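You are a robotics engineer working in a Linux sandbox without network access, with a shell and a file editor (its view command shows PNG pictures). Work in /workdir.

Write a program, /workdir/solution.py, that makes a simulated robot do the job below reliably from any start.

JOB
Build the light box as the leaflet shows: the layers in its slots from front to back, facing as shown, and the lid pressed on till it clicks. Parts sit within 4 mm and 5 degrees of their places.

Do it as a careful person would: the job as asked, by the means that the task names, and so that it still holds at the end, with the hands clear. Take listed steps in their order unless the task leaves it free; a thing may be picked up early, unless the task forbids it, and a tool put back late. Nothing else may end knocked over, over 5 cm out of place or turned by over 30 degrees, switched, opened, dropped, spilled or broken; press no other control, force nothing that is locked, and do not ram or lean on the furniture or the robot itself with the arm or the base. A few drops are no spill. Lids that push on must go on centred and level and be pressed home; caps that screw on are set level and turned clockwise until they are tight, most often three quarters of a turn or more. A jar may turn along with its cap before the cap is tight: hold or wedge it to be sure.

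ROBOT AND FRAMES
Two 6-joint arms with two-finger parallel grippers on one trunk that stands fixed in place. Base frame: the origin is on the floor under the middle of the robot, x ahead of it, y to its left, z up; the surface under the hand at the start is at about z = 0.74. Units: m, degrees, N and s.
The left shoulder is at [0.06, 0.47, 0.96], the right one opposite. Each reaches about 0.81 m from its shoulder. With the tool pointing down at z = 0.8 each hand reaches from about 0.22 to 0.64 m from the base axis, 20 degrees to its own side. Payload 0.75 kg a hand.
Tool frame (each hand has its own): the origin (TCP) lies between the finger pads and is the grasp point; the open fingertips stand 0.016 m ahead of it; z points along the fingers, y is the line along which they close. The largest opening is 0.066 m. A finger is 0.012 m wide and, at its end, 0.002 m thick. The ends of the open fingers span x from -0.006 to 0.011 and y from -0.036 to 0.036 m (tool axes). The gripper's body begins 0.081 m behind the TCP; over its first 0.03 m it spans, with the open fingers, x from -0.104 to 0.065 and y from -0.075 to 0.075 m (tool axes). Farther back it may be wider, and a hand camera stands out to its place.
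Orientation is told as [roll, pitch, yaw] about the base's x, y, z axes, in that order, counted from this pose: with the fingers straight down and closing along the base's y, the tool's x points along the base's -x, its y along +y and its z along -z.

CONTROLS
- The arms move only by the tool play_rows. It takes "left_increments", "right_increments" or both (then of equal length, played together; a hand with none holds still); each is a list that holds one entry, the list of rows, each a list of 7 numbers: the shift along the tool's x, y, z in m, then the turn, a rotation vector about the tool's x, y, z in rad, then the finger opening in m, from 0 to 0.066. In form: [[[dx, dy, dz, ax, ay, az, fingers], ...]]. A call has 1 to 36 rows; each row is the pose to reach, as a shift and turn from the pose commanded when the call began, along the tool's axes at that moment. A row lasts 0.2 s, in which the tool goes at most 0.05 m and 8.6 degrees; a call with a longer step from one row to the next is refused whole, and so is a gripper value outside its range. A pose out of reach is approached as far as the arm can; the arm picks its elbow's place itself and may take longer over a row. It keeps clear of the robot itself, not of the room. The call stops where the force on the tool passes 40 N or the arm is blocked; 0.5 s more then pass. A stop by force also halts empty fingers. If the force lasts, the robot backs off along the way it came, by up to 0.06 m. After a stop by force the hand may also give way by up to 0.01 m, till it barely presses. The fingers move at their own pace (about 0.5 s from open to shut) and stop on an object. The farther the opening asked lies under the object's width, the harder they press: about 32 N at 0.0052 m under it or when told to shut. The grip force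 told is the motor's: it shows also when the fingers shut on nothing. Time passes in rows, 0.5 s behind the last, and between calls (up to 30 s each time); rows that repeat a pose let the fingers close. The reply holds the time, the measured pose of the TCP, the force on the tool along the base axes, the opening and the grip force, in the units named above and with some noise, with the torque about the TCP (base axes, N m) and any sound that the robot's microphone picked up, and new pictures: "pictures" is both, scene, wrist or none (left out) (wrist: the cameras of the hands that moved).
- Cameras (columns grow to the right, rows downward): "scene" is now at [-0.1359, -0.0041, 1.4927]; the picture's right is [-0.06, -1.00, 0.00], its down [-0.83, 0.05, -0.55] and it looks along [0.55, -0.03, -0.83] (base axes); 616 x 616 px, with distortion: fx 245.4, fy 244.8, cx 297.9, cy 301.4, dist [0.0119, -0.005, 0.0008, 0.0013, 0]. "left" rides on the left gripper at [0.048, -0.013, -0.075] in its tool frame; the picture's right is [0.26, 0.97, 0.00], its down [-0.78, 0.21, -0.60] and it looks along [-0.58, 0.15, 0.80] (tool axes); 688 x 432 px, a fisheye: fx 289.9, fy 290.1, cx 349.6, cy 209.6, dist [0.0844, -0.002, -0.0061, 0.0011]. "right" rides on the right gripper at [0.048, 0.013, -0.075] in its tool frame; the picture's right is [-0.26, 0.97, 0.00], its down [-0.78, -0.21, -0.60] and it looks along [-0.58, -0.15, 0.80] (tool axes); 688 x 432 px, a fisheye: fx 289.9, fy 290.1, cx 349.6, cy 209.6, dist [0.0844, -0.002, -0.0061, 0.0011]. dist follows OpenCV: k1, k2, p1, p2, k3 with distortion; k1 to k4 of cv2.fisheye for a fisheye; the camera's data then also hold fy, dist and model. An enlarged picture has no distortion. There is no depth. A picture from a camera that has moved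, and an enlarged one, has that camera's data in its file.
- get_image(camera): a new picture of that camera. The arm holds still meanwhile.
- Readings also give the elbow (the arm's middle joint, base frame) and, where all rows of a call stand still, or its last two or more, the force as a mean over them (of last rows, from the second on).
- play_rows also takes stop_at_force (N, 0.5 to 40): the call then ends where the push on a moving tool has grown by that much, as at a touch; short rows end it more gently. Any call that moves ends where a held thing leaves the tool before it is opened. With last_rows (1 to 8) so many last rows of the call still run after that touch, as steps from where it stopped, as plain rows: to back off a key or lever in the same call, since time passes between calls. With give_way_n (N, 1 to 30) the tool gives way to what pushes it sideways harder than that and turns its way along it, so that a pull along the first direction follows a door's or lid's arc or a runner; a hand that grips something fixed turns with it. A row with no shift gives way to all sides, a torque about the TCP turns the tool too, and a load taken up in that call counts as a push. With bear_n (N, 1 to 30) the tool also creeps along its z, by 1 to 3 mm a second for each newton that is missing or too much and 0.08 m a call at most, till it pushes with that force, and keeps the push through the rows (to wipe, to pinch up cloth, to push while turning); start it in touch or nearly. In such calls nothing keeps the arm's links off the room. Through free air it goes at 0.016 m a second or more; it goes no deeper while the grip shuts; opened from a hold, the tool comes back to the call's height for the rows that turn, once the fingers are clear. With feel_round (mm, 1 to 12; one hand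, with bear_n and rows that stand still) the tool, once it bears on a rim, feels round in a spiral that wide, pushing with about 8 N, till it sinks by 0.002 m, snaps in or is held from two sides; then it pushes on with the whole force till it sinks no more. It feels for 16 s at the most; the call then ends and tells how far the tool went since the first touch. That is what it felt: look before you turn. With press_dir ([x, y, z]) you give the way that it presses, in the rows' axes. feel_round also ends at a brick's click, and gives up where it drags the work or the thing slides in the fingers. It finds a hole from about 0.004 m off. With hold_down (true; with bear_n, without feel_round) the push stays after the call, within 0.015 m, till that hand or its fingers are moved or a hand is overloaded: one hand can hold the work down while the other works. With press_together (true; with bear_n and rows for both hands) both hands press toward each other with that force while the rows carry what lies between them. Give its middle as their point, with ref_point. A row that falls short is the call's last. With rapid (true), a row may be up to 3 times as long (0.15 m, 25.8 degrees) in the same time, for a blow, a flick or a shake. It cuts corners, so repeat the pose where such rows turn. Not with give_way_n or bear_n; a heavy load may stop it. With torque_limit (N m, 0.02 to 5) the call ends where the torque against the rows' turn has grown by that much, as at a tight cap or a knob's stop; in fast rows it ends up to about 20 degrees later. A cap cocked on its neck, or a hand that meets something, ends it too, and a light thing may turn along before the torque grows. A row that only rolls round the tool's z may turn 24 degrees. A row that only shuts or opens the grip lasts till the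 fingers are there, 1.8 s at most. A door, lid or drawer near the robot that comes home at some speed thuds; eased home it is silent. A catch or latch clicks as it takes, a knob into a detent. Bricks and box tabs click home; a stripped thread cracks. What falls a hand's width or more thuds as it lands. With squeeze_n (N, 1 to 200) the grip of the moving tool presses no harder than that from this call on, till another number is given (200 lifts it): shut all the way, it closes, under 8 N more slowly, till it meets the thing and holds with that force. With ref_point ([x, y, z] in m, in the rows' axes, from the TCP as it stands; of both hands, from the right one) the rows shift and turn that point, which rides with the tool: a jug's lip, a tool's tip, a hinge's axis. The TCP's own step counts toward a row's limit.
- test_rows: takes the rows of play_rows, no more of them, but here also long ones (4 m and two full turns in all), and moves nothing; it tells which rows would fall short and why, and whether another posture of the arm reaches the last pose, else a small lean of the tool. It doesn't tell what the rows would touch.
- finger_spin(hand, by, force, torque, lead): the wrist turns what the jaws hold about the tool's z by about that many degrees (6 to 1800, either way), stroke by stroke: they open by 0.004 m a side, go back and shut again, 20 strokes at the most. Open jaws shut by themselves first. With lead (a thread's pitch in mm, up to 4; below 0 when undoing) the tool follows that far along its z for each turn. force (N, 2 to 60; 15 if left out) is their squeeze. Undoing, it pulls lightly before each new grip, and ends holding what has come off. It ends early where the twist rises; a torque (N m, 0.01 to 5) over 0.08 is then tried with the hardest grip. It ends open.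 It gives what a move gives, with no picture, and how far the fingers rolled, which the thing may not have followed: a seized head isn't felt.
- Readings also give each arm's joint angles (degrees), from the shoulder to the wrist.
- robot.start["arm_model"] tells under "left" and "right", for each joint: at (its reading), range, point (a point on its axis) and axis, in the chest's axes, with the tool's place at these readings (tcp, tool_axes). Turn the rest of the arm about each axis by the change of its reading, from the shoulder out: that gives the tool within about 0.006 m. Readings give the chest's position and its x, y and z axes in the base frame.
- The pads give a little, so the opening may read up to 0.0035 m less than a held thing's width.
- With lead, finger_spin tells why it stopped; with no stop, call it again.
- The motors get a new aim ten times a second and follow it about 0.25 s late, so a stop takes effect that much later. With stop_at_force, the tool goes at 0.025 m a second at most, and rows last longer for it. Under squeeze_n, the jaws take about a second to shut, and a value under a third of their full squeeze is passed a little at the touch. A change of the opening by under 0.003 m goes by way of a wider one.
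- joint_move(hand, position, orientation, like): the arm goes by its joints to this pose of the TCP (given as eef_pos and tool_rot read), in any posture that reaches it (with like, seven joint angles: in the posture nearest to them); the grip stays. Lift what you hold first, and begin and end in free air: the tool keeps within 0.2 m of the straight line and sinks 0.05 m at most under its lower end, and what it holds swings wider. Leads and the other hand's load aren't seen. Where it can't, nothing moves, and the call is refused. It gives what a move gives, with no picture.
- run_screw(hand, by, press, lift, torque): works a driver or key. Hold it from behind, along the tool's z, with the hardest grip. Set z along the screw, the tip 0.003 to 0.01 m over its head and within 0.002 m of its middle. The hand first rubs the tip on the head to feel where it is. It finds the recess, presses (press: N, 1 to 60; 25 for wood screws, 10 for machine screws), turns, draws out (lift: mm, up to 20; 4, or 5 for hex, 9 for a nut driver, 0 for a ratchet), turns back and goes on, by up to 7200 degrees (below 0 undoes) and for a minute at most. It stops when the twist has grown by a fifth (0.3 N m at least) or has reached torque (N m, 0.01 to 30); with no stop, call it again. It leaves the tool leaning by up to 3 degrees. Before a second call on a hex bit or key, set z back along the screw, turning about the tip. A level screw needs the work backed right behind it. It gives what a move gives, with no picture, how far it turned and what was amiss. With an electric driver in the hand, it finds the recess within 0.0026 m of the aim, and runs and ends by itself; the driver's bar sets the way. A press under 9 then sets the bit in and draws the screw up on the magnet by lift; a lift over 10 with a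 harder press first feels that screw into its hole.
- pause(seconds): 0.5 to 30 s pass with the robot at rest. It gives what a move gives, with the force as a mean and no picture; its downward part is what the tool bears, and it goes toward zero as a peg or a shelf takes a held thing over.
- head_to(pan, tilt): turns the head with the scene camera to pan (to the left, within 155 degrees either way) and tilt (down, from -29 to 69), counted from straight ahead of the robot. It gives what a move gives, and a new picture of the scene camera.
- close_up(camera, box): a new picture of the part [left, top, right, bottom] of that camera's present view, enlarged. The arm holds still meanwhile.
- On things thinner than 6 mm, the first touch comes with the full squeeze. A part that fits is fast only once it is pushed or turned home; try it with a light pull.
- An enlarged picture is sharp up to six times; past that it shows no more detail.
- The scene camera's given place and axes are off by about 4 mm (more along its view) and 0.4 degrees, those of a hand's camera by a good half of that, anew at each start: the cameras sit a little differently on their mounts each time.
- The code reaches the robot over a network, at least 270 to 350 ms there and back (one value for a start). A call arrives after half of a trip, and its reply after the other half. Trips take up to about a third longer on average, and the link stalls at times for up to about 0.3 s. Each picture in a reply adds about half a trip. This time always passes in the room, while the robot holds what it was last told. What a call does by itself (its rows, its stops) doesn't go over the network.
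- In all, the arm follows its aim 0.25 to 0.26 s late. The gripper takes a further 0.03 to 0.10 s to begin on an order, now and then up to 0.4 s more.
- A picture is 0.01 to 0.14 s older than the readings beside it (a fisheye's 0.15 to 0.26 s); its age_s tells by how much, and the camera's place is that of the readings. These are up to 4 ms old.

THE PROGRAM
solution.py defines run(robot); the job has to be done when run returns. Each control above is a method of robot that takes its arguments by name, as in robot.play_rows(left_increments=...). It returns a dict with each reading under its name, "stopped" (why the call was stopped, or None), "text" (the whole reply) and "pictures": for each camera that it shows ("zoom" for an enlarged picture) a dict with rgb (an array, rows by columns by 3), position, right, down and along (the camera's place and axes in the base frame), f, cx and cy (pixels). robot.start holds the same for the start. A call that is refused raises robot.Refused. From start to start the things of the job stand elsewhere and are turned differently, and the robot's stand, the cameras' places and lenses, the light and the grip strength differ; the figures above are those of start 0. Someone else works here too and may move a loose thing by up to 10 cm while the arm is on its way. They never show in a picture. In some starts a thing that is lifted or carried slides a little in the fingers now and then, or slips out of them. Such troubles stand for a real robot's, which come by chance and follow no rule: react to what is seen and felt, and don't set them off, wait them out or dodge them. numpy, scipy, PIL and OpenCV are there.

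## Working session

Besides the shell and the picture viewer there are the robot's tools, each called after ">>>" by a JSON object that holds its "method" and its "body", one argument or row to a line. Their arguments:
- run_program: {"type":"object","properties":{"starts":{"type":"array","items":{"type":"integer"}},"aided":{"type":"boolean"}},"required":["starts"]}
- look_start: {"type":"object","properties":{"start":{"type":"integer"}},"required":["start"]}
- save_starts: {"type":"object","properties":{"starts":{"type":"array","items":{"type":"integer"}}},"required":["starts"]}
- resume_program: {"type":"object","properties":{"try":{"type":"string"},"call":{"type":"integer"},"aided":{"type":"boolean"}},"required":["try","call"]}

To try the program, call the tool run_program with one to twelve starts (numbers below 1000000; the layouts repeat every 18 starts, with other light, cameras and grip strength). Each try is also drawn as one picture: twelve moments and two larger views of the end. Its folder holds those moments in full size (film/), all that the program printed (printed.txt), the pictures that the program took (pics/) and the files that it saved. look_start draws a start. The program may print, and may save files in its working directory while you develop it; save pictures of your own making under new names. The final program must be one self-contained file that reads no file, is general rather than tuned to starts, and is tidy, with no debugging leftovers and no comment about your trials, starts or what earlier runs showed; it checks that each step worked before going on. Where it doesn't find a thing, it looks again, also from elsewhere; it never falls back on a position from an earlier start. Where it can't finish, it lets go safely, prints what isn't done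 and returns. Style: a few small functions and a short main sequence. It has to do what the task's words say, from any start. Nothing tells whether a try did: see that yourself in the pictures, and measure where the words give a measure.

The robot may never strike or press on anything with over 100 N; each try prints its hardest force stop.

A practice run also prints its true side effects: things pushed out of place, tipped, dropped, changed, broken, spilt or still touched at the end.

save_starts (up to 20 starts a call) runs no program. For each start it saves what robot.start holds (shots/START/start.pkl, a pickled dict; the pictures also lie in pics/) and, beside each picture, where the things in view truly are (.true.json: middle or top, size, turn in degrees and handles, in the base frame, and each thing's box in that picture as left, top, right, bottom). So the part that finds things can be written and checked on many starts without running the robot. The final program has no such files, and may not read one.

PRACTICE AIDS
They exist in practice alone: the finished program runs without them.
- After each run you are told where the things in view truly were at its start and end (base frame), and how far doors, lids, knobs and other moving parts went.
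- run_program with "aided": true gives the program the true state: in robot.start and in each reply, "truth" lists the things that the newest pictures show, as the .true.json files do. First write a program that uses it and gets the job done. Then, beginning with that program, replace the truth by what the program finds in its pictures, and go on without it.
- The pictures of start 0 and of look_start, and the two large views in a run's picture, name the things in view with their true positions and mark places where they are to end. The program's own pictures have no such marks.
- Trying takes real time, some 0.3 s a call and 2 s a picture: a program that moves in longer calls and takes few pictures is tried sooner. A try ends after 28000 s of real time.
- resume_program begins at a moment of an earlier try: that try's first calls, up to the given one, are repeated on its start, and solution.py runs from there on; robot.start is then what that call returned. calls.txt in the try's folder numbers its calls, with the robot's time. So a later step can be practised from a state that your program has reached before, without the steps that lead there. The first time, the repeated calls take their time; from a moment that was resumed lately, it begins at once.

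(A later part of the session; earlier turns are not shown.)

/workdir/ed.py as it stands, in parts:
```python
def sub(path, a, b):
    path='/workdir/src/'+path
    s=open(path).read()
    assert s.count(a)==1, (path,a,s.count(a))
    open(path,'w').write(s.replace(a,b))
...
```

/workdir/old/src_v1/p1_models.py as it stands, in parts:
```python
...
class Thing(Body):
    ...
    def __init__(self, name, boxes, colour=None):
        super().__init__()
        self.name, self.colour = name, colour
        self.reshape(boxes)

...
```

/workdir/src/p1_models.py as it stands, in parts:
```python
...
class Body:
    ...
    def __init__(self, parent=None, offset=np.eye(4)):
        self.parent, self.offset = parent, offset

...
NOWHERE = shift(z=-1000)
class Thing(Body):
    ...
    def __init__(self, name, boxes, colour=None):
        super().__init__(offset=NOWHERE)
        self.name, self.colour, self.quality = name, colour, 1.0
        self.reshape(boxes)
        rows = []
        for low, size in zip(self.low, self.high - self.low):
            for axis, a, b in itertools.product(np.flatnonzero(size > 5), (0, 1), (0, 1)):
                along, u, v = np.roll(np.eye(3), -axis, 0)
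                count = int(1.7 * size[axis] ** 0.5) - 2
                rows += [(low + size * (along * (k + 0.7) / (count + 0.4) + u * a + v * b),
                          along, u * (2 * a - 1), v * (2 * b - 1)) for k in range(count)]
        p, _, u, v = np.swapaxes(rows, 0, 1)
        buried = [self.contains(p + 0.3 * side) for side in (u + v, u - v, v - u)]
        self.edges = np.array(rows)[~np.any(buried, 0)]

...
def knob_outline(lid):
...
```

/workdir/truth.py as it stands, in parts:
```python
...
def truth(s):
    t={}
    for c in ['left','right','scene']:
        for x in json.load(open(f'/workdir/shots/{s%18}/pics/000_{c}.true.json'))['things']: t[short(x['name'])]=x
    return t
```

```bash
cd /workdir && cat src/p4_bench.py src/p5_steps.py
```

```text
# ---------------------------------------------------------------- the bench and what is on it

STANDING = (4, 4, 0.7, 0.25, 0.25, 2.5)
IN_GROOVE = (3, 1, 0.5, 2, 0.2, 0.6)
IN_FINGERS = (3, 1.5, 3, 1.5, 3, 1.5)
FOUND = 0.42


class Bench:
    """The robot and all that it knows about the things in front of it."""

    def __init__(self, robot):
        self.robot, self.head = robot, Camera(robot, "scene")
        self.arms = [Arm(robot, "left"), Arm(robot, "right")]
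        self.cameras = [self.head] + [arm.camera for arm in self.arms]
        self.board, self.frame = Thing("board", board_boxes()), Thing("frame", frame_boxes())
        self.lid, self.layers = Thing("lid", lid_boxes()), [Layer(name) for name in LAYERS]
        self.knob = knob_outline(self.lid)
        self.things = [self.board, self.frame, self.lid, self.knob] + self.layers
        self.scene = self.things + [arm.hand for arm in self.arms]

    def sight(self, arm, doubt=1.0, view=None):
        """Finds where a hand truly is from what its camera sees."""
        view, before = view or arm.camera.wide(), arm.hand.offset
        fixed = [thing for thing in self.things if all(thing is not other.held for other in self.arms)]
        results = []
        for arm.hand.offset, scale in ((before, doubt), (before, 1.5), (np.eye(4), 1.5), (np.eye(4), 0.8)):
            spread = scale * np.array([5, 5, 5, 2, 2, 2])
            results.append((orient(arm.hand, view, fixed, self.scene, arm.hand.T, spread), arm.hand.offset))
            if results[-1][0] > FOUND + 0.05:
                break
        quality, arm.hand.offset = max(results, key=lambda result: result[0])
        note_sight(self, arm, view, [r[0] for r in results], before)  # dev
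        if quality < FOUND - 0.1:
            arm.hand.offset = before
            raise Trouble(f"the {arm.name} hand's camera does not show what was expected")
        return view

    def standing(self, T):
        """The nearest pose in which a thing stands level on the board or on the table."""
        x, y, z, _, _, yaw = gap(self.board.T, T)
        return self.board.T @ shift(x, y, 0 if abs(x) < 350 else -BOARD_THICKNESS) @ turn("z", yaw)

    def locate(self, thing, view=None):
        """Finds the frame or the lid where it was, or near there."""
        thing.T = before = self.standing(thing.T)
        middle = apply(before, (0, 0, 50))
        view = view or self.head.zoom(middle, 170)
        quality = track(thing, [view], self.scene, STANDING)
        note("locate", thing.name, quality, gap(before, thing.T), thing=thing, views=[view], bench=self)  # dev
        if quality < 0.88 * thing.quality or np.abs(gap(before, thing.T)).max() > 4:
            tracked = quality, thing.T
            search(thing, self.head.zoom(middle, 250), self.scene,
                   [before @ turn("z", yaw) for yaw in range(-32, 33, 4)], grid(before, 115, 115, 5), STANDING)
            searched = track(thing, [self.head.zoom(apply(thing.T, (0, 0, 50)), 170)], self.scene, STANDING), thing.T
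            quality, thing.T = max(tracked, searched, key=lambda result: result[0])
        if quality < FOUND:
            raise Trouble(f"the {thing.name} is not where it was")
        thing.quality = quality

    def look_for(self, thing):
        """Searches the board and the table beside it for the frame or the lid, with one camera after another."""
        areas = [self.standing(self.board.T @ shift(x, 20)) for x in (0, -440, 440)]
        yaws = range(-90, 270 if thing is self.frame else 90, 5)
        for camera in self.cameras:
            results = [(0.0, thing.T)]
            for area in areas:
                offsets = grid(area, 150, 200)
                if thing is self.lid:
                    offsets = offsets[~self.frame.contains(apply(inv(self.frame.T), area[:3, 3] + offsets), 40)]
                view = camera.zoom(apply(area, (0, 0, 40)), 270)
                poses = [area @ turn("z", yaw) for yaw in yaws]
                results.append((search(thing, view, self.scene, poses, offsets, STANDING), thing.T))
            thing.quality, thing.T = max(results, key=lambda result: result[0])
            if thing.quality > FOUND + 0.08:
                return
        raise Trouble(f"the {thing.name} was not found")

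    def rise(self, arm, height=235):
        """Lifts a hand straight up till it is clear of everything on the board."""
        missing = height - gap(self.board.T, arm.hand.T)[2]
        if missing > 10:
            arm.move(shift(z=missing) @ arm.hand.T)
        if not arm.aim_known:
            arm.jump(arm.aim)

    def rest(self, arm):
        """Takes a hand out of the way, to where its camera sees the board's front from the side."""
        goal = self.board.T @ grasp(305 * arm.side, -200, 270, 90 + 76 * arm.side, 25)
        if np.linalg.norm(gap(goal, arm.hand.T)[:3]) > 30:
            self.rise(arm)
            arm.opening = 66
            arm.hand.offset = arm.offset_at_rest
            arm.swing(goal)


def find_board(bench):
    """Finds the board and levels the head camera by it."""
    guess = shift(470, 40, 748) @ turn("z", -90)
    for pan, tilt in ((4, 48), (-8, 42), (16, 54)):
        bench.head.read(bench.robot.head_to(pan=pan, tilt=tilt))
        search(bench.board, bench.head.zoom(guess[:3, 3], 600), [bench.board],
               [guess @ turn("z", yaw) for yaw in range(-30, 31, 2)], grid(guess, 280, 160, 7), (6, 6, 6, 0.4, 0.4, 1))
        view = bench.head.zoom(apply(bench.board.T, (0, 0, 30)), 400)
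        if find_layers(bench, view):
            level = shift(*bench.board.T[:3, 3]) @ turn("z", gap(np.eye(4), bench.board.T)[5])
            bench.head.T = level @ inv(bench.board.T) @ bench.head.T
            bench.board.T = level
            return
    raise Trouble("the board with its nine layers was not found")


def find_layers(bench, view):
    """Tells by colour which layer stands in which groove, then fits each of them."""
    board, layers = bench.board, bench.layers
    scene = [board] + layers
    grooves = [shift(x, y) for x, ys in RACKS.items() for y in ys]
    rim = np.linspace((-50, 0, 97), (50, 0, 97), 15)
    rims = [[view.sample(view.project(apply(board.T @ groove @ turn("x", lean), rim))) for lean in (-3, -1.5, 0, 1.5, 3)]
            for groove in grooves]
    cost = [np.median(unlike(rims, layer.colour), 2).min(1) for layer in layers]
    for layer, k in zip(layers, linear_sum_assignment(cost)[1]):
        layer.parent, layer.offset, layer.groove = board, grooves[k], grooves[k]
    views = [view] + [bench.head.zoom(apply(board.T, (x, 0, 50)), 190) for x in RACKS]
    for spread in ((3, 3, 3, 0.3, 0.3, 0.4), (2, 2, 2, 0.3, 0.3, 0.3)):
        board.T = fit(scene, views, scene, board.T, spread)[0] @ board.T
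        qualities = [track(layer, views, scene, IN_GROOVE) for layer in layers]
    note("layers", np.array(qualities), views=views, bench=bench)  # dev
    return min(qualities) > FOUND


def find_window(bench):
    """Tells the frame's front from its back by the edges of its window."""
    frame, results = bench.frame, []
    views = [camera.zoom(apply(frame.T, (0, 0, 60)), 170) for camera in bench.cameras]
    for frame.T in (frame.T, frame.T @ turn("z", 180)):
        track(frame, views, bench.scene, STANDING)
        quality = fit([window_outline(frame)], views, bench.scene, frame.T, np.multiply(STANDING, 0.1))[1]
        results.append((quality, frame.T))
    frame.T = max(results, key=lambda result: result[0])[1]
    note("window", [round(r[0], 2) for r in results], thing=frame)  # dev


def survey(bench):
    """Clears the view, finds all things and checks each hand's camera against its fingers."""
    for arm in bench.arms:
        arm.jump(shift(*arm.shoulder) @ grasp(240, 0, 110, 45 * arm.side, 10))
    find_board(bench)
    bench.look_for(bench.frame)
    bench.look_for(bench.lid)
    for arm in bench.arms:
        bench.rest(arm)
        fingers = finger_outline(arm.hand, arm.width, arm.camera.offset[:3, 3])
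        view, before = arm.camera.wide(), arm.camera.offset
        if orient(arm.camera, view, [fingers], [], arm.camera.T, (2, 2, 3, 0.1, 0.1, 0.2)) < FOUND:
            arm.camera.offset = before
        note("mount", arm.name, gap(before, arm.camera.offset))  # dev
        bench.sight(arm, 1.5, view)
        arm.offset_at_rest = arm.hand.offset
    find_window(bench)


# ---------------------------------------------------------------- taking and setting down

def take(bench, arm, thing, grip, opening, widths, look):
    """Brings the open fingers over a thing, looks again, closes them on it and checks the hold."""
    for other in bench.arms:
        if other is not arm:
            bench.rest(other)
    bench.rise(arm)
    arm.opening = opening
    planned = thing.T
    above = shift(z=max(60, 200 - gap(bench.board.T, planned @ grip)[2]))
    arm.swing(above @ planned @ grip)
    for height, doubt in ((35, 1.0), (12, 0.5)):
        look()
        if np.abs(gap(planned, thing.T)).max() > 12:
            raise Trouble(f"the {thing.name} has been moved")
        bench.sight(arm, doubt)
        arm.move(shift(z=height) @ thing.T @ grip, step=12)
    arm.settle(arm.hand, thing.T @ grip, [(3, 0, 8)], (1.5, 1.5, 1.5))
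    arm.fingers(0)
    note("took", thing.name, arm.width, gap(thing.T @ grip, arm.hand.T), thing=thing)  # dev
    thing.attach(arm.hand)
    arm.held, arm.unloaded = thing, arm.sag.copy()
    if not widths[0] < arm.width < widths[1]:
        release(arm, None, opening)
        raise Trouble(f"the fingers missed the {thing.name}")


def release(arm, onto, opening):
    """Opens the fingers and draws them up off the thing."""
    arm.held.attach(onto)
    arm.held = None
    arm.fingers(opening)
    arm.move(shift(z=35) @ arm.hand.T, step=6)


def set_down(bench, arm, goal, opening):
    """Lowers the held frame or lid till it stands, and lets go."""
    thing = arm.held
    arm.carry(shift(z=4) @ goal, step=8, free=False)
    arm.sag = arm.unloaded
    arm.carry(goal, step=2, free=False)
    v = gap(goal, thing.T)
    thing.T, thing.quality = goal @ twist(v * (1, 1, 0, 0, 0, 1)), 1.0
    release(arm, None, opening)
    bench.rise(arm)


def easiest(options):
    """Of (arm, tool poses, handicap, result) the result that strains its arm least."""
    rated = [(max(map(arm.strain, poses)), handicap, result) for arm, poses, handicap, result in options]
    return min(rated, key=lambda entry: entry[0] ** 2 + entry[1] + 9 * (entry[0] > 1))[::2]


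# ---------------------------------------------------------------- making room

def layer_grasp(bench, layer, frame_pose):
    """The strain and the (arm, grip) with which a layer is best taken to its slot."""
    seat = frame_pose @ layer.seat
    stations = (layer.T, layer.T @ shift(z=120), seat, seat @ shift(z=120))
    grips = [(arm, tilt, grasp(layer.tab, 0, 109, 90 + 90 * arm.side, tilt))
             for arm in bench.arms for tilt in (22, 30, 38, 46)]
    return easiest((arm, [T @ grip for T in stations], (tilt / 50) ** 2, (arm, grip)) for arm, tilt, grip in grips)


def work_spot(bench):
    """The pose at the front of the lane between the racks in which the frame is easiest to fill."""
    spots = [(abs(yaw) / 150, bench.board.T @ shift(x, -78 + abs(yaw) / 2) @ turn("z", yaw))
             for yaw in (-20, -10, 0, 10, 20) for x in np.linspace(-1, 1, 3) * (32 - 0.7 * abs(yaw))]
    return min(spots, key=lambda s: s[0] + max(layer_grasp(bench, layer, s[1])[0] for layer in bench.layers))[1]


def aloft(bench, T):
    """The pose above T in which a thing clears the layers."""
    return shift(z=152 - gap(bench.board.T, T)[2]) @ T


def lid_grasp(bench, goals):
    """The strain and the (arm, grip, goal) with which the lid is best taken to one of some poses."""
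    lid = bench.lid.T
    grips = [(tilt, grasp(0, 0, LID_TOP + 11, yaw, tilt)) for yaw in range(0, 360, 30) for tilt in (0, 12, 24, 36)]
    routes = [[lid] + between(aloft(bench, lid), aloft(bench, goal), 70, 15) + [goal] for goal in goals]
    return easiest((arm, [T @ grip for T in route], tilt / 40, (arm, grip, route[-1]))
                   for arm in bench.arms for tilt, grip in grips for route in routes)


def lift_lid(bench, goals):
    """Takes the lid by its knob and carries it above one of some poses, just over the layers."""
    lid = bench.lid
    strain, (arm, grip, goal) = lid_grasp(bench, goals)
    note("lid grasp", arm.name, strain, gap(np.eye(4), grip))  # dev
    if strain > 1.15:
        raise Trouble("the lid is out of reach")
    take(bench, arm, lid, grip, 50, (18, 30), lambda: bench.locate(lid))
    arm.carry(shift(z=25) @ lid.T, step=8)
    arm.carry(aloft(bench, lid.T))
    arm.carry(aloft(bench, goal))
    return arm, goal


def set_lid_aside(bench, spot):
    """Puts the lid on the table beside the board, by the arm that is nearer to the work."""
    bench.locate(bench.lid)
    if abs(gap(bench.board.T, bench.lid.T)[0]) > 300:
        return
    side = min(bench.arms, key=lambda arm: np.linalg.norm(arm.shoulder - spot[:3, 3])).side
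    goals = [bench.board.T @ shift(425 * side, -40, -BOARD_THICKNESS) @ turn("z", yaw) for yaw in (90, -90, 60, -120, 120, -60)]
    arm, goal = lift_lid(bench, goals)
    arm.carry(shift(z=25) @ goal)
    set_down(bench, arm, goal, 50)
    bench.locate(bench.lid)


def frame_routes(bench, spot):
    """Ways for the frame to the spot: to the middle of the lane, round either way, then across."""
    frame = bench.frame.T
    x, y = gap(bench.board.T, spot)[:2]
    yaw = gap(frame, spot)[5]
    middle = pose(frame[:3, :3], apply(bench.board.T, (x if abs(yaw) < 15 else 0, y, 0)))
    for angle in (yaw, yaw - 360 * np.sign(yaw)):
        turning = [middle @ turn("z", a) for a in np.linspace(0, angle, int(abs(angle) / 12) + 2)[1:]]
        yield [frame] + between(frame, middle, 25) + turning + between(turning[-1], spot, 25)


def touches(bench, tool, opening):
    """Whether a hand in this pose would come near any layer."""
    points = apply(tool, Thing("hand", hand_boxes(opening)).edges[:, 0])
    return any(layer.contains(apply(inv(layer.T), points), 6).any() for layer in bench.layers)


def shift_frame(bench, spot):
    """Takes the frame by a wall and moves it as far toward the spot as one hold allows."""
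    walls = [(0, 50, 0), (0, -49, 0), (72, 0, 90), (-72, 0, 90)]
    plans = []
    for route, arm, (x, y, yaw), flip, tilt in itertools.product(frame_routes(bench, spot), bench.arms, walls,
                                                                 (0, 180), (0, 15, 30, 42)):
        grip = grasp(x, y, FRAME_TOP - 13, yaw + flip, tilt)
        strains = list(itertools.takewhile(lambda s: s < 1, (arm.strain(T @ grip) for T in route)))
        if len(strains) > 1:
            cost = len(route) - len(strains) + max(strains) ** 2 + tilt / 60 + 0.3 * (y < 0)
            plans.append((cost, arm, grip, route[1:len(strains)]))
    for cost, arm, grip, route in sorted(plans, key=lambda plan: plan[0]):
        if not any(touches(bench, T @ grip, 36) for T in (bench.frame.T, route[-1])):
            note("frame plan", arm.name, cost, gap(np.eye(4), grip), len(route))  # dev
            take(bench, arm, bench.frame, grip, 36, (1, 20), lambda: bench.locate(bench.frame))
            arm.carry(shift(z=12) @ bench.frame.T, step=4)
            arm.carry(*(shift(z=10) @ T for T in route), step=13, free=False)
            return set_down(bench, arm, route[-1], 36)
    raise Trouble("the frame is out of reach")


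def make_room(bench):
    """Sets the lid aside and brings the frame to where both arms reach all its slots."""
    spot = work_spot(bench)
    note("spot", gap(bench.board.T, spot))  # dev
    set_lid_aside(bench, spot)
    for _ in range(5):
        bench.locate(bench.frame)
        if (np.abs(gap(spot, bench.frame.T)) < (14, 14, 5, 3, 3, 7)).all():
            return
        shift_frame(bench, spot)
    raise Trouble("the frame did not get to the front of the board")


# ---------------------------------------------------------------- building

CORNERS = np.array([(-69, 0, 0), (69, 0, 0)])


def two_views(bench, arm, point, doubt):
    """Pictures of a place from the head and from the hand that is not at work."""
    spare, = (other for other in bench.arms if other is not arm)
    views = [camera.zoom(point, 175) for camera in (bench.head, spare.camera)]
    if np.linalg.norm(apply(inv(bench.frame.T), point)[:2]) < 80:
        bench.locate(bench.frame, views[0])
    bench.sight(spare, doubt, views[1])
    return views


def watch(bench, arm, doubt):
    """Measures where the held thing truly hangs."""
    held = arm.held
    views = two_views(bench, arm, apply(bench.standing(held.T), (0, 0, 120)), doubt)
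    before = held.offset  # dev
    quality = track(held, views, bench.scene, np.multiply(doubt, (5, 5, 5, 2, 2.5, 2)), inv(held.offset))
    note("held", held.name, quality, gap(inv(before), inv(held.offset)), "in frame", gap(bench.frame.T, held.T), thing=held, views=views, bench=bench)  # dev
    if quality < FOUND - 0.05:
        raise Trouble(f"the {held.name} is not in the fingers as it was")


def slide_in(bench, arm, seat, depth):
    """Lines the held layer up over a slot, sees that both corners enter it and slides it down."""
    layer = arm.held
    arm.carry(seat.T @ shift(z=depth + 28))
    watch(bench, arm, 1.0)
    for _ in range(4):
        arm.carry(seat.T @ shift(z=depth + 24), seat.T @ shift(z=depth + 9), step=6)
        watch(bench, arm, 0.5)
        arm.settle(layer, seat.T @ shift(z=depth + 6), CORNERS, (1.5, 1.5, 3))
        arm.settle(layer, seat.T @ shift(z=depth + 2), CORNERS, (1.5, 2, 2), tries=4)
        arm.carry(seat.T @ shift(z=depth - 11), step=2.5, free=False)
        watch(bench, arm, 0.5)
        corners = apply(inv(seat.T) @ layer.T, CORNERS)
        note("entered", corners.ravel())  # dev
        if np.abs(corners[:, 1]).max() < 4.5 and corners[:, 2].max() < depth - 4:
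            break
        arm.carry(shift(z=25) @ layer.T, step=5)
    else:
        raise Trouble(f"the {layer.name} did not go into its slot")
    for height in np.arange(4, depth - 5, 22)[::-1]:
        arm.carry(seat.T @ shift(z=height), step=5, free=False)
        note("slide", gap(seat.T, layer.T), arm.reply[arm.name + "_contact_force"])  # dev
    release(arm, seat.parent, 9)
    layer.offset = seat.offset


def lift_layer(bench, layer):
    """Takes a layer by its tab and draws it up out of its groove."""
    def look():
        view = bench.head.zoom(apply(layer.T, (0, 0, 70)), 150)
        quality = track(layer, [view], bench.scene, IN_GROOVE)
        note("look", layer.name, quality, thing=layer, views=[view], bench=bench)  # dev
        if quality < FOUND:
            raise Trouble(f"the {layer.name} is not where it was")

    strain, (arm, grip) = layer_grasp(bench, layer, bench.frame.T)
    note("=== layer", layer.name, arm.name, strain, np.degrees(np.arccos(-grip[2, 2])))  # dev
    take(bench, arm, layer, grip, 26, (0.15, 6), look)
    arm.carry(layer.T @ shift(z=25), step=5, free=False)
    arm.carry(aloft(bench, layer.T))
    return arm


def insert(layer, bench):
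    """Puts a layer into its slot and checks the height of its tab."""
    arm = lift_layer(bench, layer)
    slide_in(bench, arm, Body(bench.frame, layer.seat), FRAME_TOP - FRAME_FLOOR)
    layer.edges = layer.tab_outline
    views = two_views(bench, arm, apply(bench.frame.T, (0, 0, 100)), 0.3)
    quality = track(layer, views, bench.scene, (1, 0.5, 3, 0.1, 0.3, 0.2))
    note("seated", layer.name, quality, gap(layer.seat, layer.offset), thing=layer, views=views, bench=bench)  # dev
    height, layer.offset = gap(layer.seat, layer.offset)[2], layer.seat
    if quality < FOUND or height > 2.5:
        raise Trouble(f"the {layer.name} is not seated")


def close_lid(bench):
    """Sets the lid over the frame's rim and presses it down till it clicks."""
    lid, frame = bench.lid, bench.frame
    corners = np.array(list(itertools.product((-80, 80), (-52, 52), [0])))
    for arm in bench.arms:
        bench.rest(arm)
    bench.locate(lid)
    arm, _ = lift_lid(bench, [frame.T @ shift(z=LID_SEAT)])
    watch(bench, arm, 1.0)
    arm.settle(lid, frame.T @ shift(z=FRAME_TOP + 19), corners, (1.5, 1.5, 3))
    arm.heard_click = False
    for _ in range(6):
        arm.settle(lid, frame.T @ shift(z=FRAME_TOP + 5), corners, (1, 1, 2))
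        watch(bench, arm, 0.4)
        arm.settle(lid, frame.T @ shift(z=FRAME_TOP + 2), corners, (0.8, 0.8, 1.5))
        for height in (FRAME_TOP - 2, LID_SEAT, LID_SEAT - 2):
            arm.carry(frame.T @ shift(z=height), step=2, free=False)
        watch(bench, arm, 0.4)
        if apply(inv(frame.T) @ lid.T, corners)[:, 2].max() < FRAME_TOP - 2:
            break
    else:
        raise Trouble("the lid did not go over the frame's rim")
    for force in (16, 22, 30):
        arm.play([arm.aim] * 8, bear_n=force, press_dir=(-arm.hand.T[2, :3]).tolist())
        note("press", force, gap(frame.T, lid.T), arm.reply[arm.name + "_contact_force"], bench.robot.pause(seconds=1)[arm.name + "_contact_force"])  # dev
        if arm.heard_click:
            arm.play([arm.aim] * 8, bear_n=1, press_dir=(-arm.hand.T[2, :3]).tolist())
            note("press", 1, gap(frame.T, lid.T), arm.reply[arm.name + "_contact_force"], bench.robot.pause(seconds=1)[arm.name + "_contact_force"])  # dev
            return release(arm, frame, 50)
    raise Trouble("the lid did not click")


def recover(bench):
    """Frees the hands and looks at everything again."""
    if any(arm.held for arm in bench.arms):
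        snapshot("stuck")  # dev
        for camera in [bench.head] + [arm.camera for arm in bench.arms]:  # dev
            note("stuck", views=[camera.zoom(bench.board.T[:3, 3], 400)], bench=bench)  # dev
        raise Trouble("holding")
    for arm in bench.arms:
        bench.rest(arm)
    for thing in (bench.frame, bench.lid):
        bench.locate(thing)


def attempt(bench, step):
    """Tries a step a few times and tells whether it worked."""
    for again in range(4):
        try:
            if again and step is not survey:
                recover(bench)
            step(bench)
            return True
        except (Trouble, bench.robot.Refused) as trouble:
            print("Trouble:", trouble)
    return False


def run(robot):
    bench = Bench(robot)
    dev_start(bench)  # dev
    steps = [("find the parts", survey), ("bring the frame into reach", make_room)]
    steps += [(f"insert the {layer.name}", functools.partial(insert, layer)) for layer in bench.layers]
    steps += [("press the lid on", close_lid)]
    while steps and attempt(bench, steps[0][1]):
        steps.pop(0)
    for arm in bench.arms:
        if not arm.held:
            bench.rest(arm)
    print("Not done: " + ", ".join(name for name, _ in steps) if steps else "The light box is built.")
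```

```bash
cd /workdir && cat src/dev.py build.sh exp/drop1.py replay.py chk.py; ls runs 2>/dev/null | tail -30
```

```text
# ======== development hooks
import pickle, time, os
np.set_printoptions(precision=1, suppress=True, linewidth=220)
DEV = dict(truth={}, truths={}, calls=0, moves=[], sights=[], n=0, clock=0)
def _short(n):
    w = n.split()
    return w[0] if w[0] in [k.split()[0] for k in LAYERS] else w[-1]
def draw(view, bench):
    im = np.uint8(view.rgb[..., ::-1]).copy()
    for t in bench.things:
        for u in view.project(seen_edges(t, view, bench.scene)[0]):
            cv2.circle(im, tuple(int(a) for a in u * 16), 12, (255, 255, 0) if t.colour is None else (0, 0, 255), -1, cv2.LINE_AA, 4)
    return im
def note(*a, thing=None, views=(), bench=None):
    a = [round(float(x), 2) if isinstance(x, (float, np.floating)) else x for x in a]
    if thing is not None and _short(thing.name) in DEV['truth']:
        t = DEV['truth'][_short(thing.name)]
        c = apply(thing.T, (0, 0, {'frame': 60, 'lid': 25, 'board': 3}.get(thing.name, 59.5)))
        a += ['| est-true', c - np.array(t['centre']) * 1000, 'yaw', round(np.degrees(np.arctan2(thing.T[1, 0], thing.T[0, 0])), 1), t['yaw'], 'tilt', t['tilt']]
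    for k, v in enumerate(views):
        os.makedirs('ov', exist_ok=True)
        cv2.imwrite('ov/%04d_%s%d.jpg' % (DEV['calls'], a[0], k), draw(v, bench), [1, 88])
    print('[%d]' % DEV['calls'], *a)
def note_move(arm, start, last, now):
    DEV['moves'].append((DEV['calls'], arm.name, start, last, now, arm.sag.copy(), arm.way.copy(), arm.held and arm.held.name))
def note_sight(bench, arm, view, q, before):
    DEV['sights'].append((DEV['calls'], arm.name, arm.joints(arm.reading.T), arm.reading.T, arm.hand.offset, max(q), arm.held and arm.held.name))
    note('sight', arm.name, [round(x, 2) for x in q], gap(np.eye(4), arm.hand.offset), 'change', gap(before, arm.hand.offset), views=[view], bench=bench)
class Spy:
    def __init__(s, r): s._r = r; s.start = r.start; s.Refused = r.Refused
    def __getattr__(s, n):
        if n.startswith('_'): raise AttributeError(n)
        def f(**k):
            for a in DEV['bench'].arms if n == 'play_rows' and DEV.get('drop') is not None else ():
                rows = k.get(a.name + '_increments', [[]])[0]
                if a.held and rows:
                    i = min(int(DEV['drop'] / 0.2), len(rows)); DEV['drop'] -= 0.2 * len(rows) + 0.8
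                    if DEV['drop'] < 0:
                        while len(rows) < min(i + 4, 36): rows.append(list(rows[-1]))
                        for row in rows[i:i + 3]: row[6] = (a.width + 6) / 1000
                        DEV['drop'] = None; print('[%d] !! DROP' % DEV['calls'], a.held.name, i, len(rows), gap(DEV['bench'].board.T, a.held.T)[:3])
            r = getattr(s._r, n)(**k)
            DEV['calls'] += 1; DEV['n'] += n == 'close_up'
            if r.get('truth'): DEV['truths'][DEV['calls']] = r['truth']
            for t in r.get('truth') or []: DEV['truth'][_short(t['name'])] = t
            known = ('clock', 'left_', 'right_', 'chest', 'head pan', 'left joints', 'right joints', 'pictures', 'stops so far')
            extra = [l for l in r['text'].split('\n') if l and not l.startswith(known) and 'it has an f, cx' not in l]
            if extra or r['stopped']: print('[%d] !!' % DEV['calls'], n, r['stopped'], extra)
            b = DEV.get('bench')
            for a in b.arms if b else ():
                w = r.get(a.name + '_gripper_width')
                if a.held and w is not None and abs(w * 1000 - a.width) > 0.6: print('[%d] !! width' % DEV['calls'], a.held.name, a.width, w * 1000)
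            return r
        return f
def dev_start(bench):
    DEV['bench'] = bench
def snapshot(tag):
    b = DEV['bench']
    os.makedirs('snap', exist_ok=True)
    objs = [b, b.head] + [t for t in b.scene if t is not b.knob] + b.arms + [a.camera for a in b.arms] + [a.reading for a in b.arms] + [b.knob]
    class P(pickle.Pickler):
        def persistent_id(s, o):
            for i, x in enumerate(objs):
                if x is o: return i
    b.dev = dict(tag=tag, zooms=DEV['n'])
    P(open('snap/%04d.pkl' % DEV['calls'], 'wb')).dump([{k: v for k, v in o.__dict__.items() if k not in ('robot', 'lens', 'edges', 'outline', 'tab_outline')} for o in objs])
    if tag != 'watch': print('[%d] snapshot' % DEV['calls'], tag)
def restore(robot, path, start):
    class R: pass
    r = R(); r.start = pickle.load(open('/workdir/shots/%d/start.pkl' % (start % 18), 'rb'))
    b = Bench(r)
    objs = [b, b.head] + [t for t in b.scene if t is not b.knob] + b.arms + [a.camera for a in b.arms] + [a.reading for a in b.arms] + [b.knob]
    class U(pickle.Unpickler):
        def persistent_load(s, i): return objs[i]
    for o, d in zip(objs, U(open(path, 'rb')).load()):
        if o in b.things:
            for k in ('edges', 'low', 'high', 'seat', 'colour'): d.pop(k, None)
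        if o is b: d.pop('scene'); d.pop('things')
        o.__dict__.update(d)
    for l in b.layers:
        if l.parent is b.frame: l.edges = l.tab_outline; l.offset = l.seat
    if robot is not None: robot.start = r.start
    for o in [b, b.head] + b.arms + [a.camera for a in b.arms]: o.robot = robot
    DEV['bench'] = b; DEV['calls'] = int(os.path.basename(path)[:4])
    return b
def _wrap(name):
    f = globals()[name]
    def g(*a, **k):
        snapshot(name); return f(*a, **k)
    globals()[name] = g
for _n in ('set_lid_aside', 'shift_frame', 'insert', 'close_lid', 'watch'): _wrap(_n)
_run = run
def run(robot):
    t0 = time.time()
    try: (globals().get('experiment') or _run)(Spy(robot))
    finally:
        pickle.dump({k: DEV[k] for k in ('moves', 'sights', 'truths')}, open('dev.pkl', 'wb'))
        print('real %d s, cpu %d s' % (time.time() - t0, time.process_time()))
        print((' ' * 200 + '\n') * 14)
#!/bin/bash
# ./build.sh final | ./build.sh dev [experiment.py]
cd /workdir
if [ "$1" = final ]; then cat src/p?_*.py | grep -v '# dev$' > solution.py; else cat src/p?_*.py src/dev.py $2 > solution.py; fi
python3 -m py_compile solution.py && wc -l solution.py
def experiment(robot):
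    bench = Bench(robot); dev_start(bench)
    rng = np.random.default_rng(int(abs(robot.start['left_eef_pos'][0] * 1e4 + robot.start['right_eef_pos'][1] * 1e7 + robot.start['pictures']['scene']['f'] * 100)))
    survey(bench); make_room(bench)
    k = rng.integers(0, 6)
    for layer in bench.layers[:k]: insert(layer, bench)
    for layer, t in zip(bench.layers[k:k + 4], rng.permutation([2.5, 4.3, 5.5, 6.8])):
        DEV['drop'] = t + rng.uniform(-0.7, 0.7)
        try:
            arm = lift_layer(bench, layer)
            arm.carry(bench.frame.T @ layer.seat @ shift(z=132))
        except Trouble as e: print('Trouble', e)
        DEV['drop'] = None
        for arm in bench.arms:
            if arm.held:
                print('width', arm.width); arm.fingers(8)
                arm.held = None; layer.parent = None; layer.T = NOWHERE
            bench.rest(arm)
        snapshot('lost ' + layer.name)
        views = [c.zoom(apply(bench.board.T, (0, -30, 50)), 380) for c in bench.cameras]
        for arm, v in zip(bench.arms, views[1:]): bench.sight(arm, 1, v)
        note('lost', layer.name, DEV['truth'][_short(layer.name)], views=views, bench=bench)
"""Offline replay of recorded moments."""
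import sys, glob, pickle, json, io, contextlib, os
import numpy as np, cv2
import solution as S
class Fake:
    Refused = RuntimeError
    def __init__(s, d):
        s.files = sorted(glob.glob(d + '/pics/*_zoom.png'), key=lambda f: int(os.path.basename(f).split('_')[0])); s.k = 0
    def close_up(s, **k):
        f = s.files[s.k]; s.k += 1
        p = json.load(open(f[:-4] + '.json')); p['rgb'] = cv2.imread(f)[..., ::-1]
        return {'pictures': {'zoom': p}}
def load(d, call):
    r = Fake(d); b = S.restore(r, d + '/snap/%04d.pkl' % call, int(d.split('start')[1])); r.k = b.dev['zooms']; return b
def moments(pattern, tag):
    for d in sorted(glob.glob('runs/%s*' % pattern)):
        truths = pickle.load(open(d + '/dev.pkl', 'rb'))['truths']
        for f in sorted(glob.glob(d + '/snap/*.pkl')):
            n = int(os.path.basename(f)[:4]); b = load(d, n)
            if b.dev['tag'] == tag:
                t = {S._short(x['name']): x for k in sorted(truths) if k <= n + 2 for x in truths[k]}
                yield d, n, b, t
def quiet():
    S.note = lambda *a, **k: None; S.snapshot = lambda *a: None
def centre(t): return S.apply(t.T, (0, 0, {'frame': 60, 'lid': 25}.get(t.name, 59.5)))
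"""Short report of a batch: troubles, sounds, verdict from the last truth (aided)."""
import sys,glob,re
for d in sorted(sum((glob.glob('runs/%s*'%a) for a in sys.argv[1:]),[])):
    print('==',d[5:]); last=''; n=''
    for l in open(d+'/printed.txt'):
        m=re.match(r'\[\d+\]',l)
        if m: n=m[0]
        if re.search(r'!!|^Trouble|^Not done|Error',l) and l!=last and "['heard: snap']" not in l: print('  ',('' if m else n),l.strip()[:210]); last=l
008_start31
008_start32
009_start6
010_start6
011_start40
011_start41
011_start44
011_start46
011_start49
011_start50
012_start54
012_start55
012_start56
012_start57
012_start58
012_start61
012_start63
012_start65
012_start66
012_start69
012_start70
012_start71
013_start72
013_start73
013_start78
013_start80
013_start81
013_start83
013_start87
013_start88
```

```bash
cd /workdir && cat ed.py && python3 - <<'E'
from ed import *
sub('p1_models.py','super().__init__(offset=NOWHERE)','super().__init__()')
sub('p4_bench.py','        self.knob = knob_outline(self.lid)\n','        self.knob, self.frame.T, self.lid.T = knob_outline(self.lid), NOWHERE, NOWHERE\n')
sub('dev.py',"    finally:\n","    except Exception:\n        import traceback; print('Error', traceback.format_exc()[-700:])\n    finally:\n")
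E
./build.sh dev
```

```text
def sub(path, a, b):
    path='/workdir/src/'+path
    s=open(path).read()
    assert s.count(a)==1, (path,a,s.count(a))
    open(path,'w').write(s.replace(a,b))
def between(path, a, b, new):
    path='/workdir/src/'+path
    s=open(path).read()
    i=s.index(a); j=s.index(b,i) if b else len(s)
    open(path,'w').write(s[:i]+new+s[j:])
1111 solution.py
```

>>> {"method": "run_program", "body": {
  "starts": [72,88],
  "aided": true
}}

```text
start 72: the program ran to its end; ended at 619 s after 397 calls; force stops 0; side effects: none; picture: runs/014_start72/film.png
truly, at the start (base frame, m): oak light box frame middle [0.546, -0.027, 0.808], turned -100.0 degrees; clear front pane middle [0.426, 0.177, 0.807], turned -88.0 degrees; black card layer middle [0.512, -0.251, 0.807], turned -88.0 degrees; blue card layer middle [0.526, 0.18, 0.807], turned -88.0 degrees; purple card layer middle [0.412, -0.253, 0.807], turned -88.0 degrees; pink card layer middle [0.326, 0.175, 0.807], turned -88.0 degrees; orange card layer middle [0.476, 0.179, 0.807], turned -88.0 degrees; yellow card layer middle [0.462, -0.252, 0.807], turned -88.0 degrees; white diffuser sheet middle [0.362, -0.255, 0.807], turned -88.0 degrees; green lamp panel middle [0.375, 0.176, 0.808], turned -88.0 degrees; oak light box lid middle [0.331, -0.034, 0.773], turned -79.0 degrees; card layer board middle [0.43, -0.038, 0.751], turned -88.0 degrees
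truly, at the end (base frame, m): oak light box frame middle [0.359, -0.072, 0.808], turned -91.0 degrees; clear front pane middle [0.317, -0.071, 0.823], turned -91.0 degrees; black card layer middle [0.327, -0.071, 0.823], turned -91.0 degrees; blue card layer middle [0.338, -0.071, 0.823], turned -91.0 degrees; purple card layer middle [0.348, -0.072, 0.823], turned -91.0 degrees; pink card layer middle [0.358, -0.071, 0.823], turned -91.0 degrees; orange card layer middle [0.369, -0.072, 0.823], turned -91.0 degrees; yellow card layer middle [0.379, -0.071, 0.823], turned -91.0 degrees; white diffuser sheet middle [0.39, -0.072, 0.823], turned -91.0 degrees; green lamp panel middle [0.399, -0.073, 0.823], turned -91.0 degrees; oak light box lid middle [0.359, -0.072, 0.886], turned -91.0 degrees

start 88: the program ran to its end; ended at 612 s after 405 calls; force stops 0; side effects: none; picture: runs/014_start88/film.png
truly, at the start (base frame, m): oak light box frame middle [0.542, 0.06, 0.808], turned -90.0 degrees; clear front pane middle [0.482, 0.275, 0.807], turned -90.0 degrees; black card layer middle [0.556, -0.155, 0.807], turned -90.0 degrees; blue card layer middle [0.582, 0.275, 0.807], turned -90.0 degrees; purple card layer middle [0.457, -0.155, 0.807], turned -90.0 degrees; pink card layer middle [0.382, 0.275, 0.807], turned -90.0 degrees; orange card layer middle [0.532, 0.275, 0.807], turned -90.0 degrees; yellow card layer middle [0.506, -0.155, 0.807], turned -90.0 degrees; white diffuser sheet middle [0.406, -0.155, 0.807], turned -90.0 degrees; green lamp panel middle [0.43, 0.275, 0.808], turned -90.0 degrees; oak light box lid middle [0.393, 0.06, 0.773], turned -90.0 degrees; card layer board middle [0.48, 0.06, 0.751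], turned -90.0 degrees
truly, at the end (base frame, m): oak light box frame middle [0.403, 0.063, 0.808], turned -90.0 degrees; clear front pane middle [0.361, 0.065, 0.823], turned -90.0 degrees; black card layer middle [0.372, 0.064, 0.823], turned -90.0 degrees; blue card layer middle [0.382, 0.064, 0.823], turned -90.0 degrees; purple card layer middle [0.392, 0.064, 0.823], turned -90.0 degrees; pink card layer middle [0.403, 0.064, 0.823], turned -90.0 degrees; orange card layer middle [0.414, 0.063, 0.823], turned -90.0 degrees; white diffuser sheet middle [0.435, 0.062, 0.823], turned -90.0 degrees; green lamp panel middle [0.443, 0.064, 0.823], turned -90.0 degrees; oak light box lid middle [0.403, 0.063, 0.886], turned -90.0 degrees
```

```bash
cd /workdir; python3 chk.py 014; grep -hE "press|window|search (frame|lid)|real" runs/014_*/printed.txt | cut -c1-200; ./build.sh dev exp/drop1.py
```

```text
== 014_start72
== 014_start88
[8] search frame [0.0, 0.69, 0.69, 0.68, 0.69, 0.69, 0.69, 0.69, 0.68] | est-true [ 2.1 -1.6  2.2] yaw -100.3 -100.0 tilt 0
[9] search frame [0.0, 0.16, 0.14, 0.15, 0.14, 0.11, 0.12, 0.12, 0.13] | est-true [-34.8 582.7  -6.3] yaw -135.4 -100.0 tilt 0
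[10] search frame [0.0, 0.09, 0.09, 0.23, 0.1, 0.1, 0.1, 0.08, 0.1] | est-true [-288.2 -583.9   -6.5] yaw -90.1 -100.0 tilt 0
[11] search lid [0.0, 0.79, 0.8, 0.19, 0.22, 0.35, 0.21, 0.79, 0.77] | est-true [ 1.8 -2.   1.5] yaw -79.1 -79.0 tilt 0
[12] search lid [0.0, 0.3, 0.3, 0.28, 0.28, 0.25, 0.23, 0.05, 0.11] | est-true [-50.4 482.1  -6.5] yaw -90.1 -79.0 tilt 0
[13] search lid [0.0, 0.3, 0.28, 0.3, 0.3, 0.28, 0.07, 0.04, 0.03] | est-true [ -52.4 -492.6   -6.4] yaw -90.2 -79.0 tilt 0
[20] window [0.37, 0.27] | est-true [ 2.7 -1.7  4.1] yaw -100.1 -100.0 tilt 0
[42] search lid [0.0, 0.63, 0.63, 0.62, 0.62, 0.62, 0.24, 0.24, 0.22] | est-true [ 1.9 -2.5  1.5] yaw 0.3 1.0 tilt 0
[45] search frame [0.0, 0.69, 0.69, 0.68, 0.68, 0.68, 0.67, 0.41, 0.33] | est-true [ 2.  -1.6  2.3] yaw -100.2 -100.0 tilt 0
[64] search frame [0.0, 0.67, 0.67, 0.66, 0.66, 0.67, 0.35, 0.66, 0.36] | est-true [-0.1 -1.4  1.5] yaw -90.6 -90.0 tilt 0
[390] press 16 [ -2.   -1.1 111.2   0.4   1.1   0.3] [-2.5, -1.5, 15.8] [-2.5, -2.2, 16.5]
[392] press 1 [ -1.9  -1.4 111.2   0.2   0.9   0.3] [-3.6, -3.4, 3.9] [-3.9, -3.8, 3.9]
real 610 s, cpu 47 s
[8] search frame [0.0, 0.7, 0.68, 0.7, 0.7, 0.68, 0.68, 0.67, 0.39] | est-true [9.5 3.7 4.7] yaw -90.1 -90.0 tilt 0
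[9] search frame [0.0, 0.17, 0.16, 0.13, 0.14, 0.16, 0.16, 0.14, 0.12] | est-true [ 35.2 595.6  -3.1] yaw -134.9 -90.0 tilt 0
[10] search frame [0.0, 0.1, 0.1, 0.1, 0.09, 0.11, 0.07, 0.1, 0.1] | est-true [ -56.8 -286.5   -3.1] yaw 99.9 -90.0 tilt 0
[11] search lid [0.0, 0.86, 0.86, 0.85, 0.18, 0.85, 0.28, 0.16, 0.22] | est-true [8.8 3.5 4.9] yaw -90.0 -90.0 tilt 0
[12] search lid [0.0, 0.05, 0.19, 0.05, 0.19, 0.03, 0.12, 0.19, 0.15] | est-true [-58.6 489.3  -3.2] yaw -90.1 -90.0 tilt 0
[13] search lid [0.0, 0.23, 0.22, 0.23, 0.1, 0.22, 0.23, 0.02, 0.08] | est-true [ -31.  -518.6   -3.2] yaw -0.5 -90.0 tilt 0
[20] window [0.49, 0.28] | est-true [10.1  3.8  4.3] yaw -89.6 -90.0 tilt 0
[42] search lid [0.0, 0.83, 0.83, 0.84, 0.82, 0.84, 0.72, 0.53, 0.13] | est-true [9.4 3.  5.3] yaw -179.7 -180.0 tilt 0
[62] search frame [0.0, 0.7, 0.7, 0.69, 0.69, 0.38, 0.67, 0.65, 0.31] | est-true [7.4 4.1 4.2] yaw -90.4 -90.0 tilt 0
[398] press 16 [  1.    1.3 112.4   0.1  -0.4  -0.3] [-2.2, 1.6, 17.5] [-1.9, 1.0, 16.9]
[400] press 1 [  0.8   0.7 112.5  -0.3  -0.1  -0.4] [-1.1, 1.4, 3.8] [-1.2, 1.4, 5.1]
real 590 s, cpu 46 s
1133 solution.py
```

View /workdir/runs/014_start88/film.png

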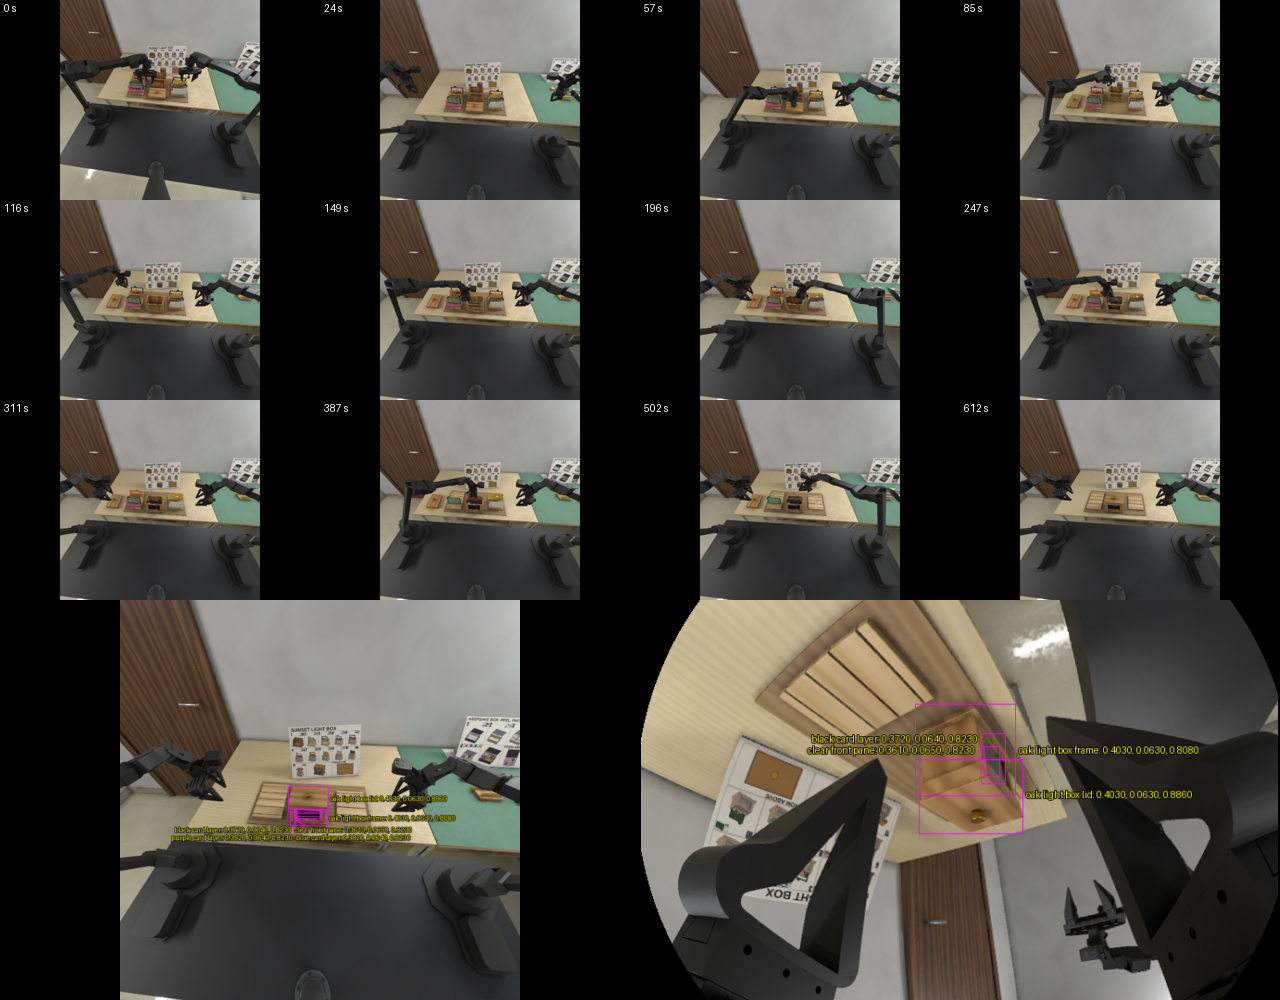

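```bash
cd /workdir && cat truth.py; python3 - <<'E'
from truth import *
for s in range(18):
    t=truth(s)
    print(s, {k:(v['yaw']) for k,v in t.items()} if isinstance(t,dict) else t)
E
grep -h "seated yellow" runs/014_start88/printed.txt
```

```text
import json, numpy as np
NAMES=['clear','black','blue','purple','pink','orange','yellow','white','green']
def short(n):
    w=n.split()
    return w[0] if w[0] in NAMES else w[-1]
def truth(s):
    t={}
    for c in ['left','right','scene']:
        for x in json.load(open(f'/workdir/shots/{s%18}/pics/000_{c}.true.json'))['things']: t[short(x['name'])]=x
    return t
0 {'frame': -100.0, 'clear': -88.0, 'black': -88.0, 'blue': -88.0, 'purple': -88.0, 'pink': -88.0, 'orange': -88.0, 'yellow': -88.0, 'white': -88.0, 'green': -88.0, 'lid': -79.0, 'board': -88.0, 'leaflet': -92.0}
1 {'frame': -90.0, 'clear': -90.0, 'black': -90.0, 'blue': -90.0, 'purple': -90.0, 'pink': -90.0, 'orange': -90.0, 'yellow': -90.0, 'white': -90.0, 'green': -90.0, 'lid': -90.0, 'board': -90.0}
2 {'frame': -68.0, 'clear': -90.0, 'black': -90.0, 'blue': -90.0, 'purple': -90.0, 'pink': -90.0, 'orange': -90.0, 'yellow': -90.0, 'white': -90.0, 'green': -90.0, 'lid': -90.0, 'board': -90.0}
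3 {'frame': -131.0, 'clear': -90.0, 'black': -90.0, 'blue': -90.0, 'purple': -90.0, 'pink': -90.0, 'orange': -90.0, 'yellow': -90.0, 'white': -90.0, 'green': -90.0, 'lid': -90.0, 'board': -90.0}
4 {'frame': 96.0, 'clear': -90.0, 'black': -90.0, 'blue': -90.0, 'purple': -90.0, 'pink': -90.0, 'orange': -90.0, 'yellow': -90.0, 'white': -90.0, 'green': -90.0, 'lid': 125.0, 'board': -90.0}
5 {'frame': -92.0, 'clear': -90.0, 'black': -90.0, 'blue': -90.0, 'purple': -90.0, 'pink': -90.0, 'orange': -90.0, 'yellow': -90.0, 'white': -90.0, 'green': -90.0, 'lid': -152.0, 'board': -90.0}
6 {'frame': -90.0, 'clear': -90.0, 'black': -90.0, 'blue': -90.0, 'purple': -90.0, 'pink': -90.0, 'orange': -90.0, 'yellow': -90.0, 'white': -90.0, 'green': -90.0, 'lid': -90.0, 'board': -90.0, 'leaflet': -84.0}
7 {'frame': 97.0, 'clear': -90.0, 'black': -90.0, 'blue': -90.0, 'purple': -90.0, 'pink': -90.0, 'orange': -90.0, 'yellow': -90.0, 'white': -90.0, 'green': -90.0, 'lid': -90.0, 'board': -90.0}
8 {'frame': -90.0, 'clear': -90.0, 'black': -90.0, 'blue': -90.0, 'purple': -90.0, 'pink': -90.0, 'orange': -90.0, 'yellow': -90.0, 'white': -90.0, 'green': -90.0, 'lid': -90.0, 'board': -90.0}
9 {'frame': -90.0, 'clear': -90.0, 'black': -90.0, 'blue': -90.0, 'purple': -90.0, 'pink': -90.0, 'orange': -90.0, 'yellow': -90.0, 'white': -90.0, 'green': -90.0, 'lid': -90.0, 'board': -90.0}
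10 {'frame': -10.0, 'clear': -90.0, 'black': -90.0, 'blue': -90.0, 'purple': -90.0, 'pink': -90.0, 'orange': -90.0, 'yellow': -90.0, 'white': -90.0, 'green': -90.0, 'lid': -90.0, 'board': -90.0}
11 {'frame': -90.0, 'clear': -90.0, 'black': -90.0, 'blue': -90.0, 'purple': -90.0, 'pink': -90.0, 'orange': -90.0, 'yellow': -90.0, 'white': -90.0, 'green': -90.0, 'lid': -90.0, 'board': -90.0}
12 {'frame': 1.0, 'clear': -90.0, 'black': -90.0, 'blue': -90.0, 'purple': -90.0, 'pink': -90.0, 'orange': -90.0, 'yellow': -90.0, 'white': -90.0, 'green': -90.0, 'lid': -90.0, 'board': -90.0}
13 {'frame': 131.0, 'clear': -90.0, 'black': -90.0, 'blue': -90.0, 'purple': -90.0, 'pink': -90.0, 'orange': -90.0, 'yellow': -90.0, 'white': -90.0, 'green': -90.0, 'lid': -90.0, 'board': -90.0}
14 {'frame': -179.0, 'clear': -91.0, 'black': -91.0, 'blue': -91.0, 'purple': -91.0, 'pink': -91.0, 'orange': -91.0, 'yellow': -91.0, 'white': -91.0, 'green': -91.0, 'lid': -91.0, 'board': -91.0}
15 {'frame': -90.0, 'clear': -90.0, 'black': -90.0, 'blue': -90.0, 'purple': -90.0, 'pink': -90.0, 'orange': -90.0, 'yellow': -90.0, 'white': -90.0, 'green': -90.0, 'lid': -90.0, 'board': -90.0, 'leaflet': -85.0}
16 {'frame': -90.0, 'clear': -90.0, 'black': -90.0, 'blue': -90.0, 'purple': -90.0, 'pink': -90.0, 'orange': -90.0, 'yellow': -90.0, 'white': -90.0, 'green': -90.0, 'lid': -90.0, 'board': -90.0}
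17 {'frame': -70.0, 'clear': -90.0, 'black': -90.0, 'blue': -90.0, 'purple': -90.0, 'pink': -90.0, 'orange': -90.0, 'yellow': -90.0, 'white': -90.0, 'green': -90.0, 'lid': -90.0, 'board': -90.0}
[296] seated yellow layer 0.89 [ 0.3 -0.3 -0.   0.   0.   0. ] | est-true [7.7 3.1 5. ] yaw -89.6 -89.0 tilt 0
```

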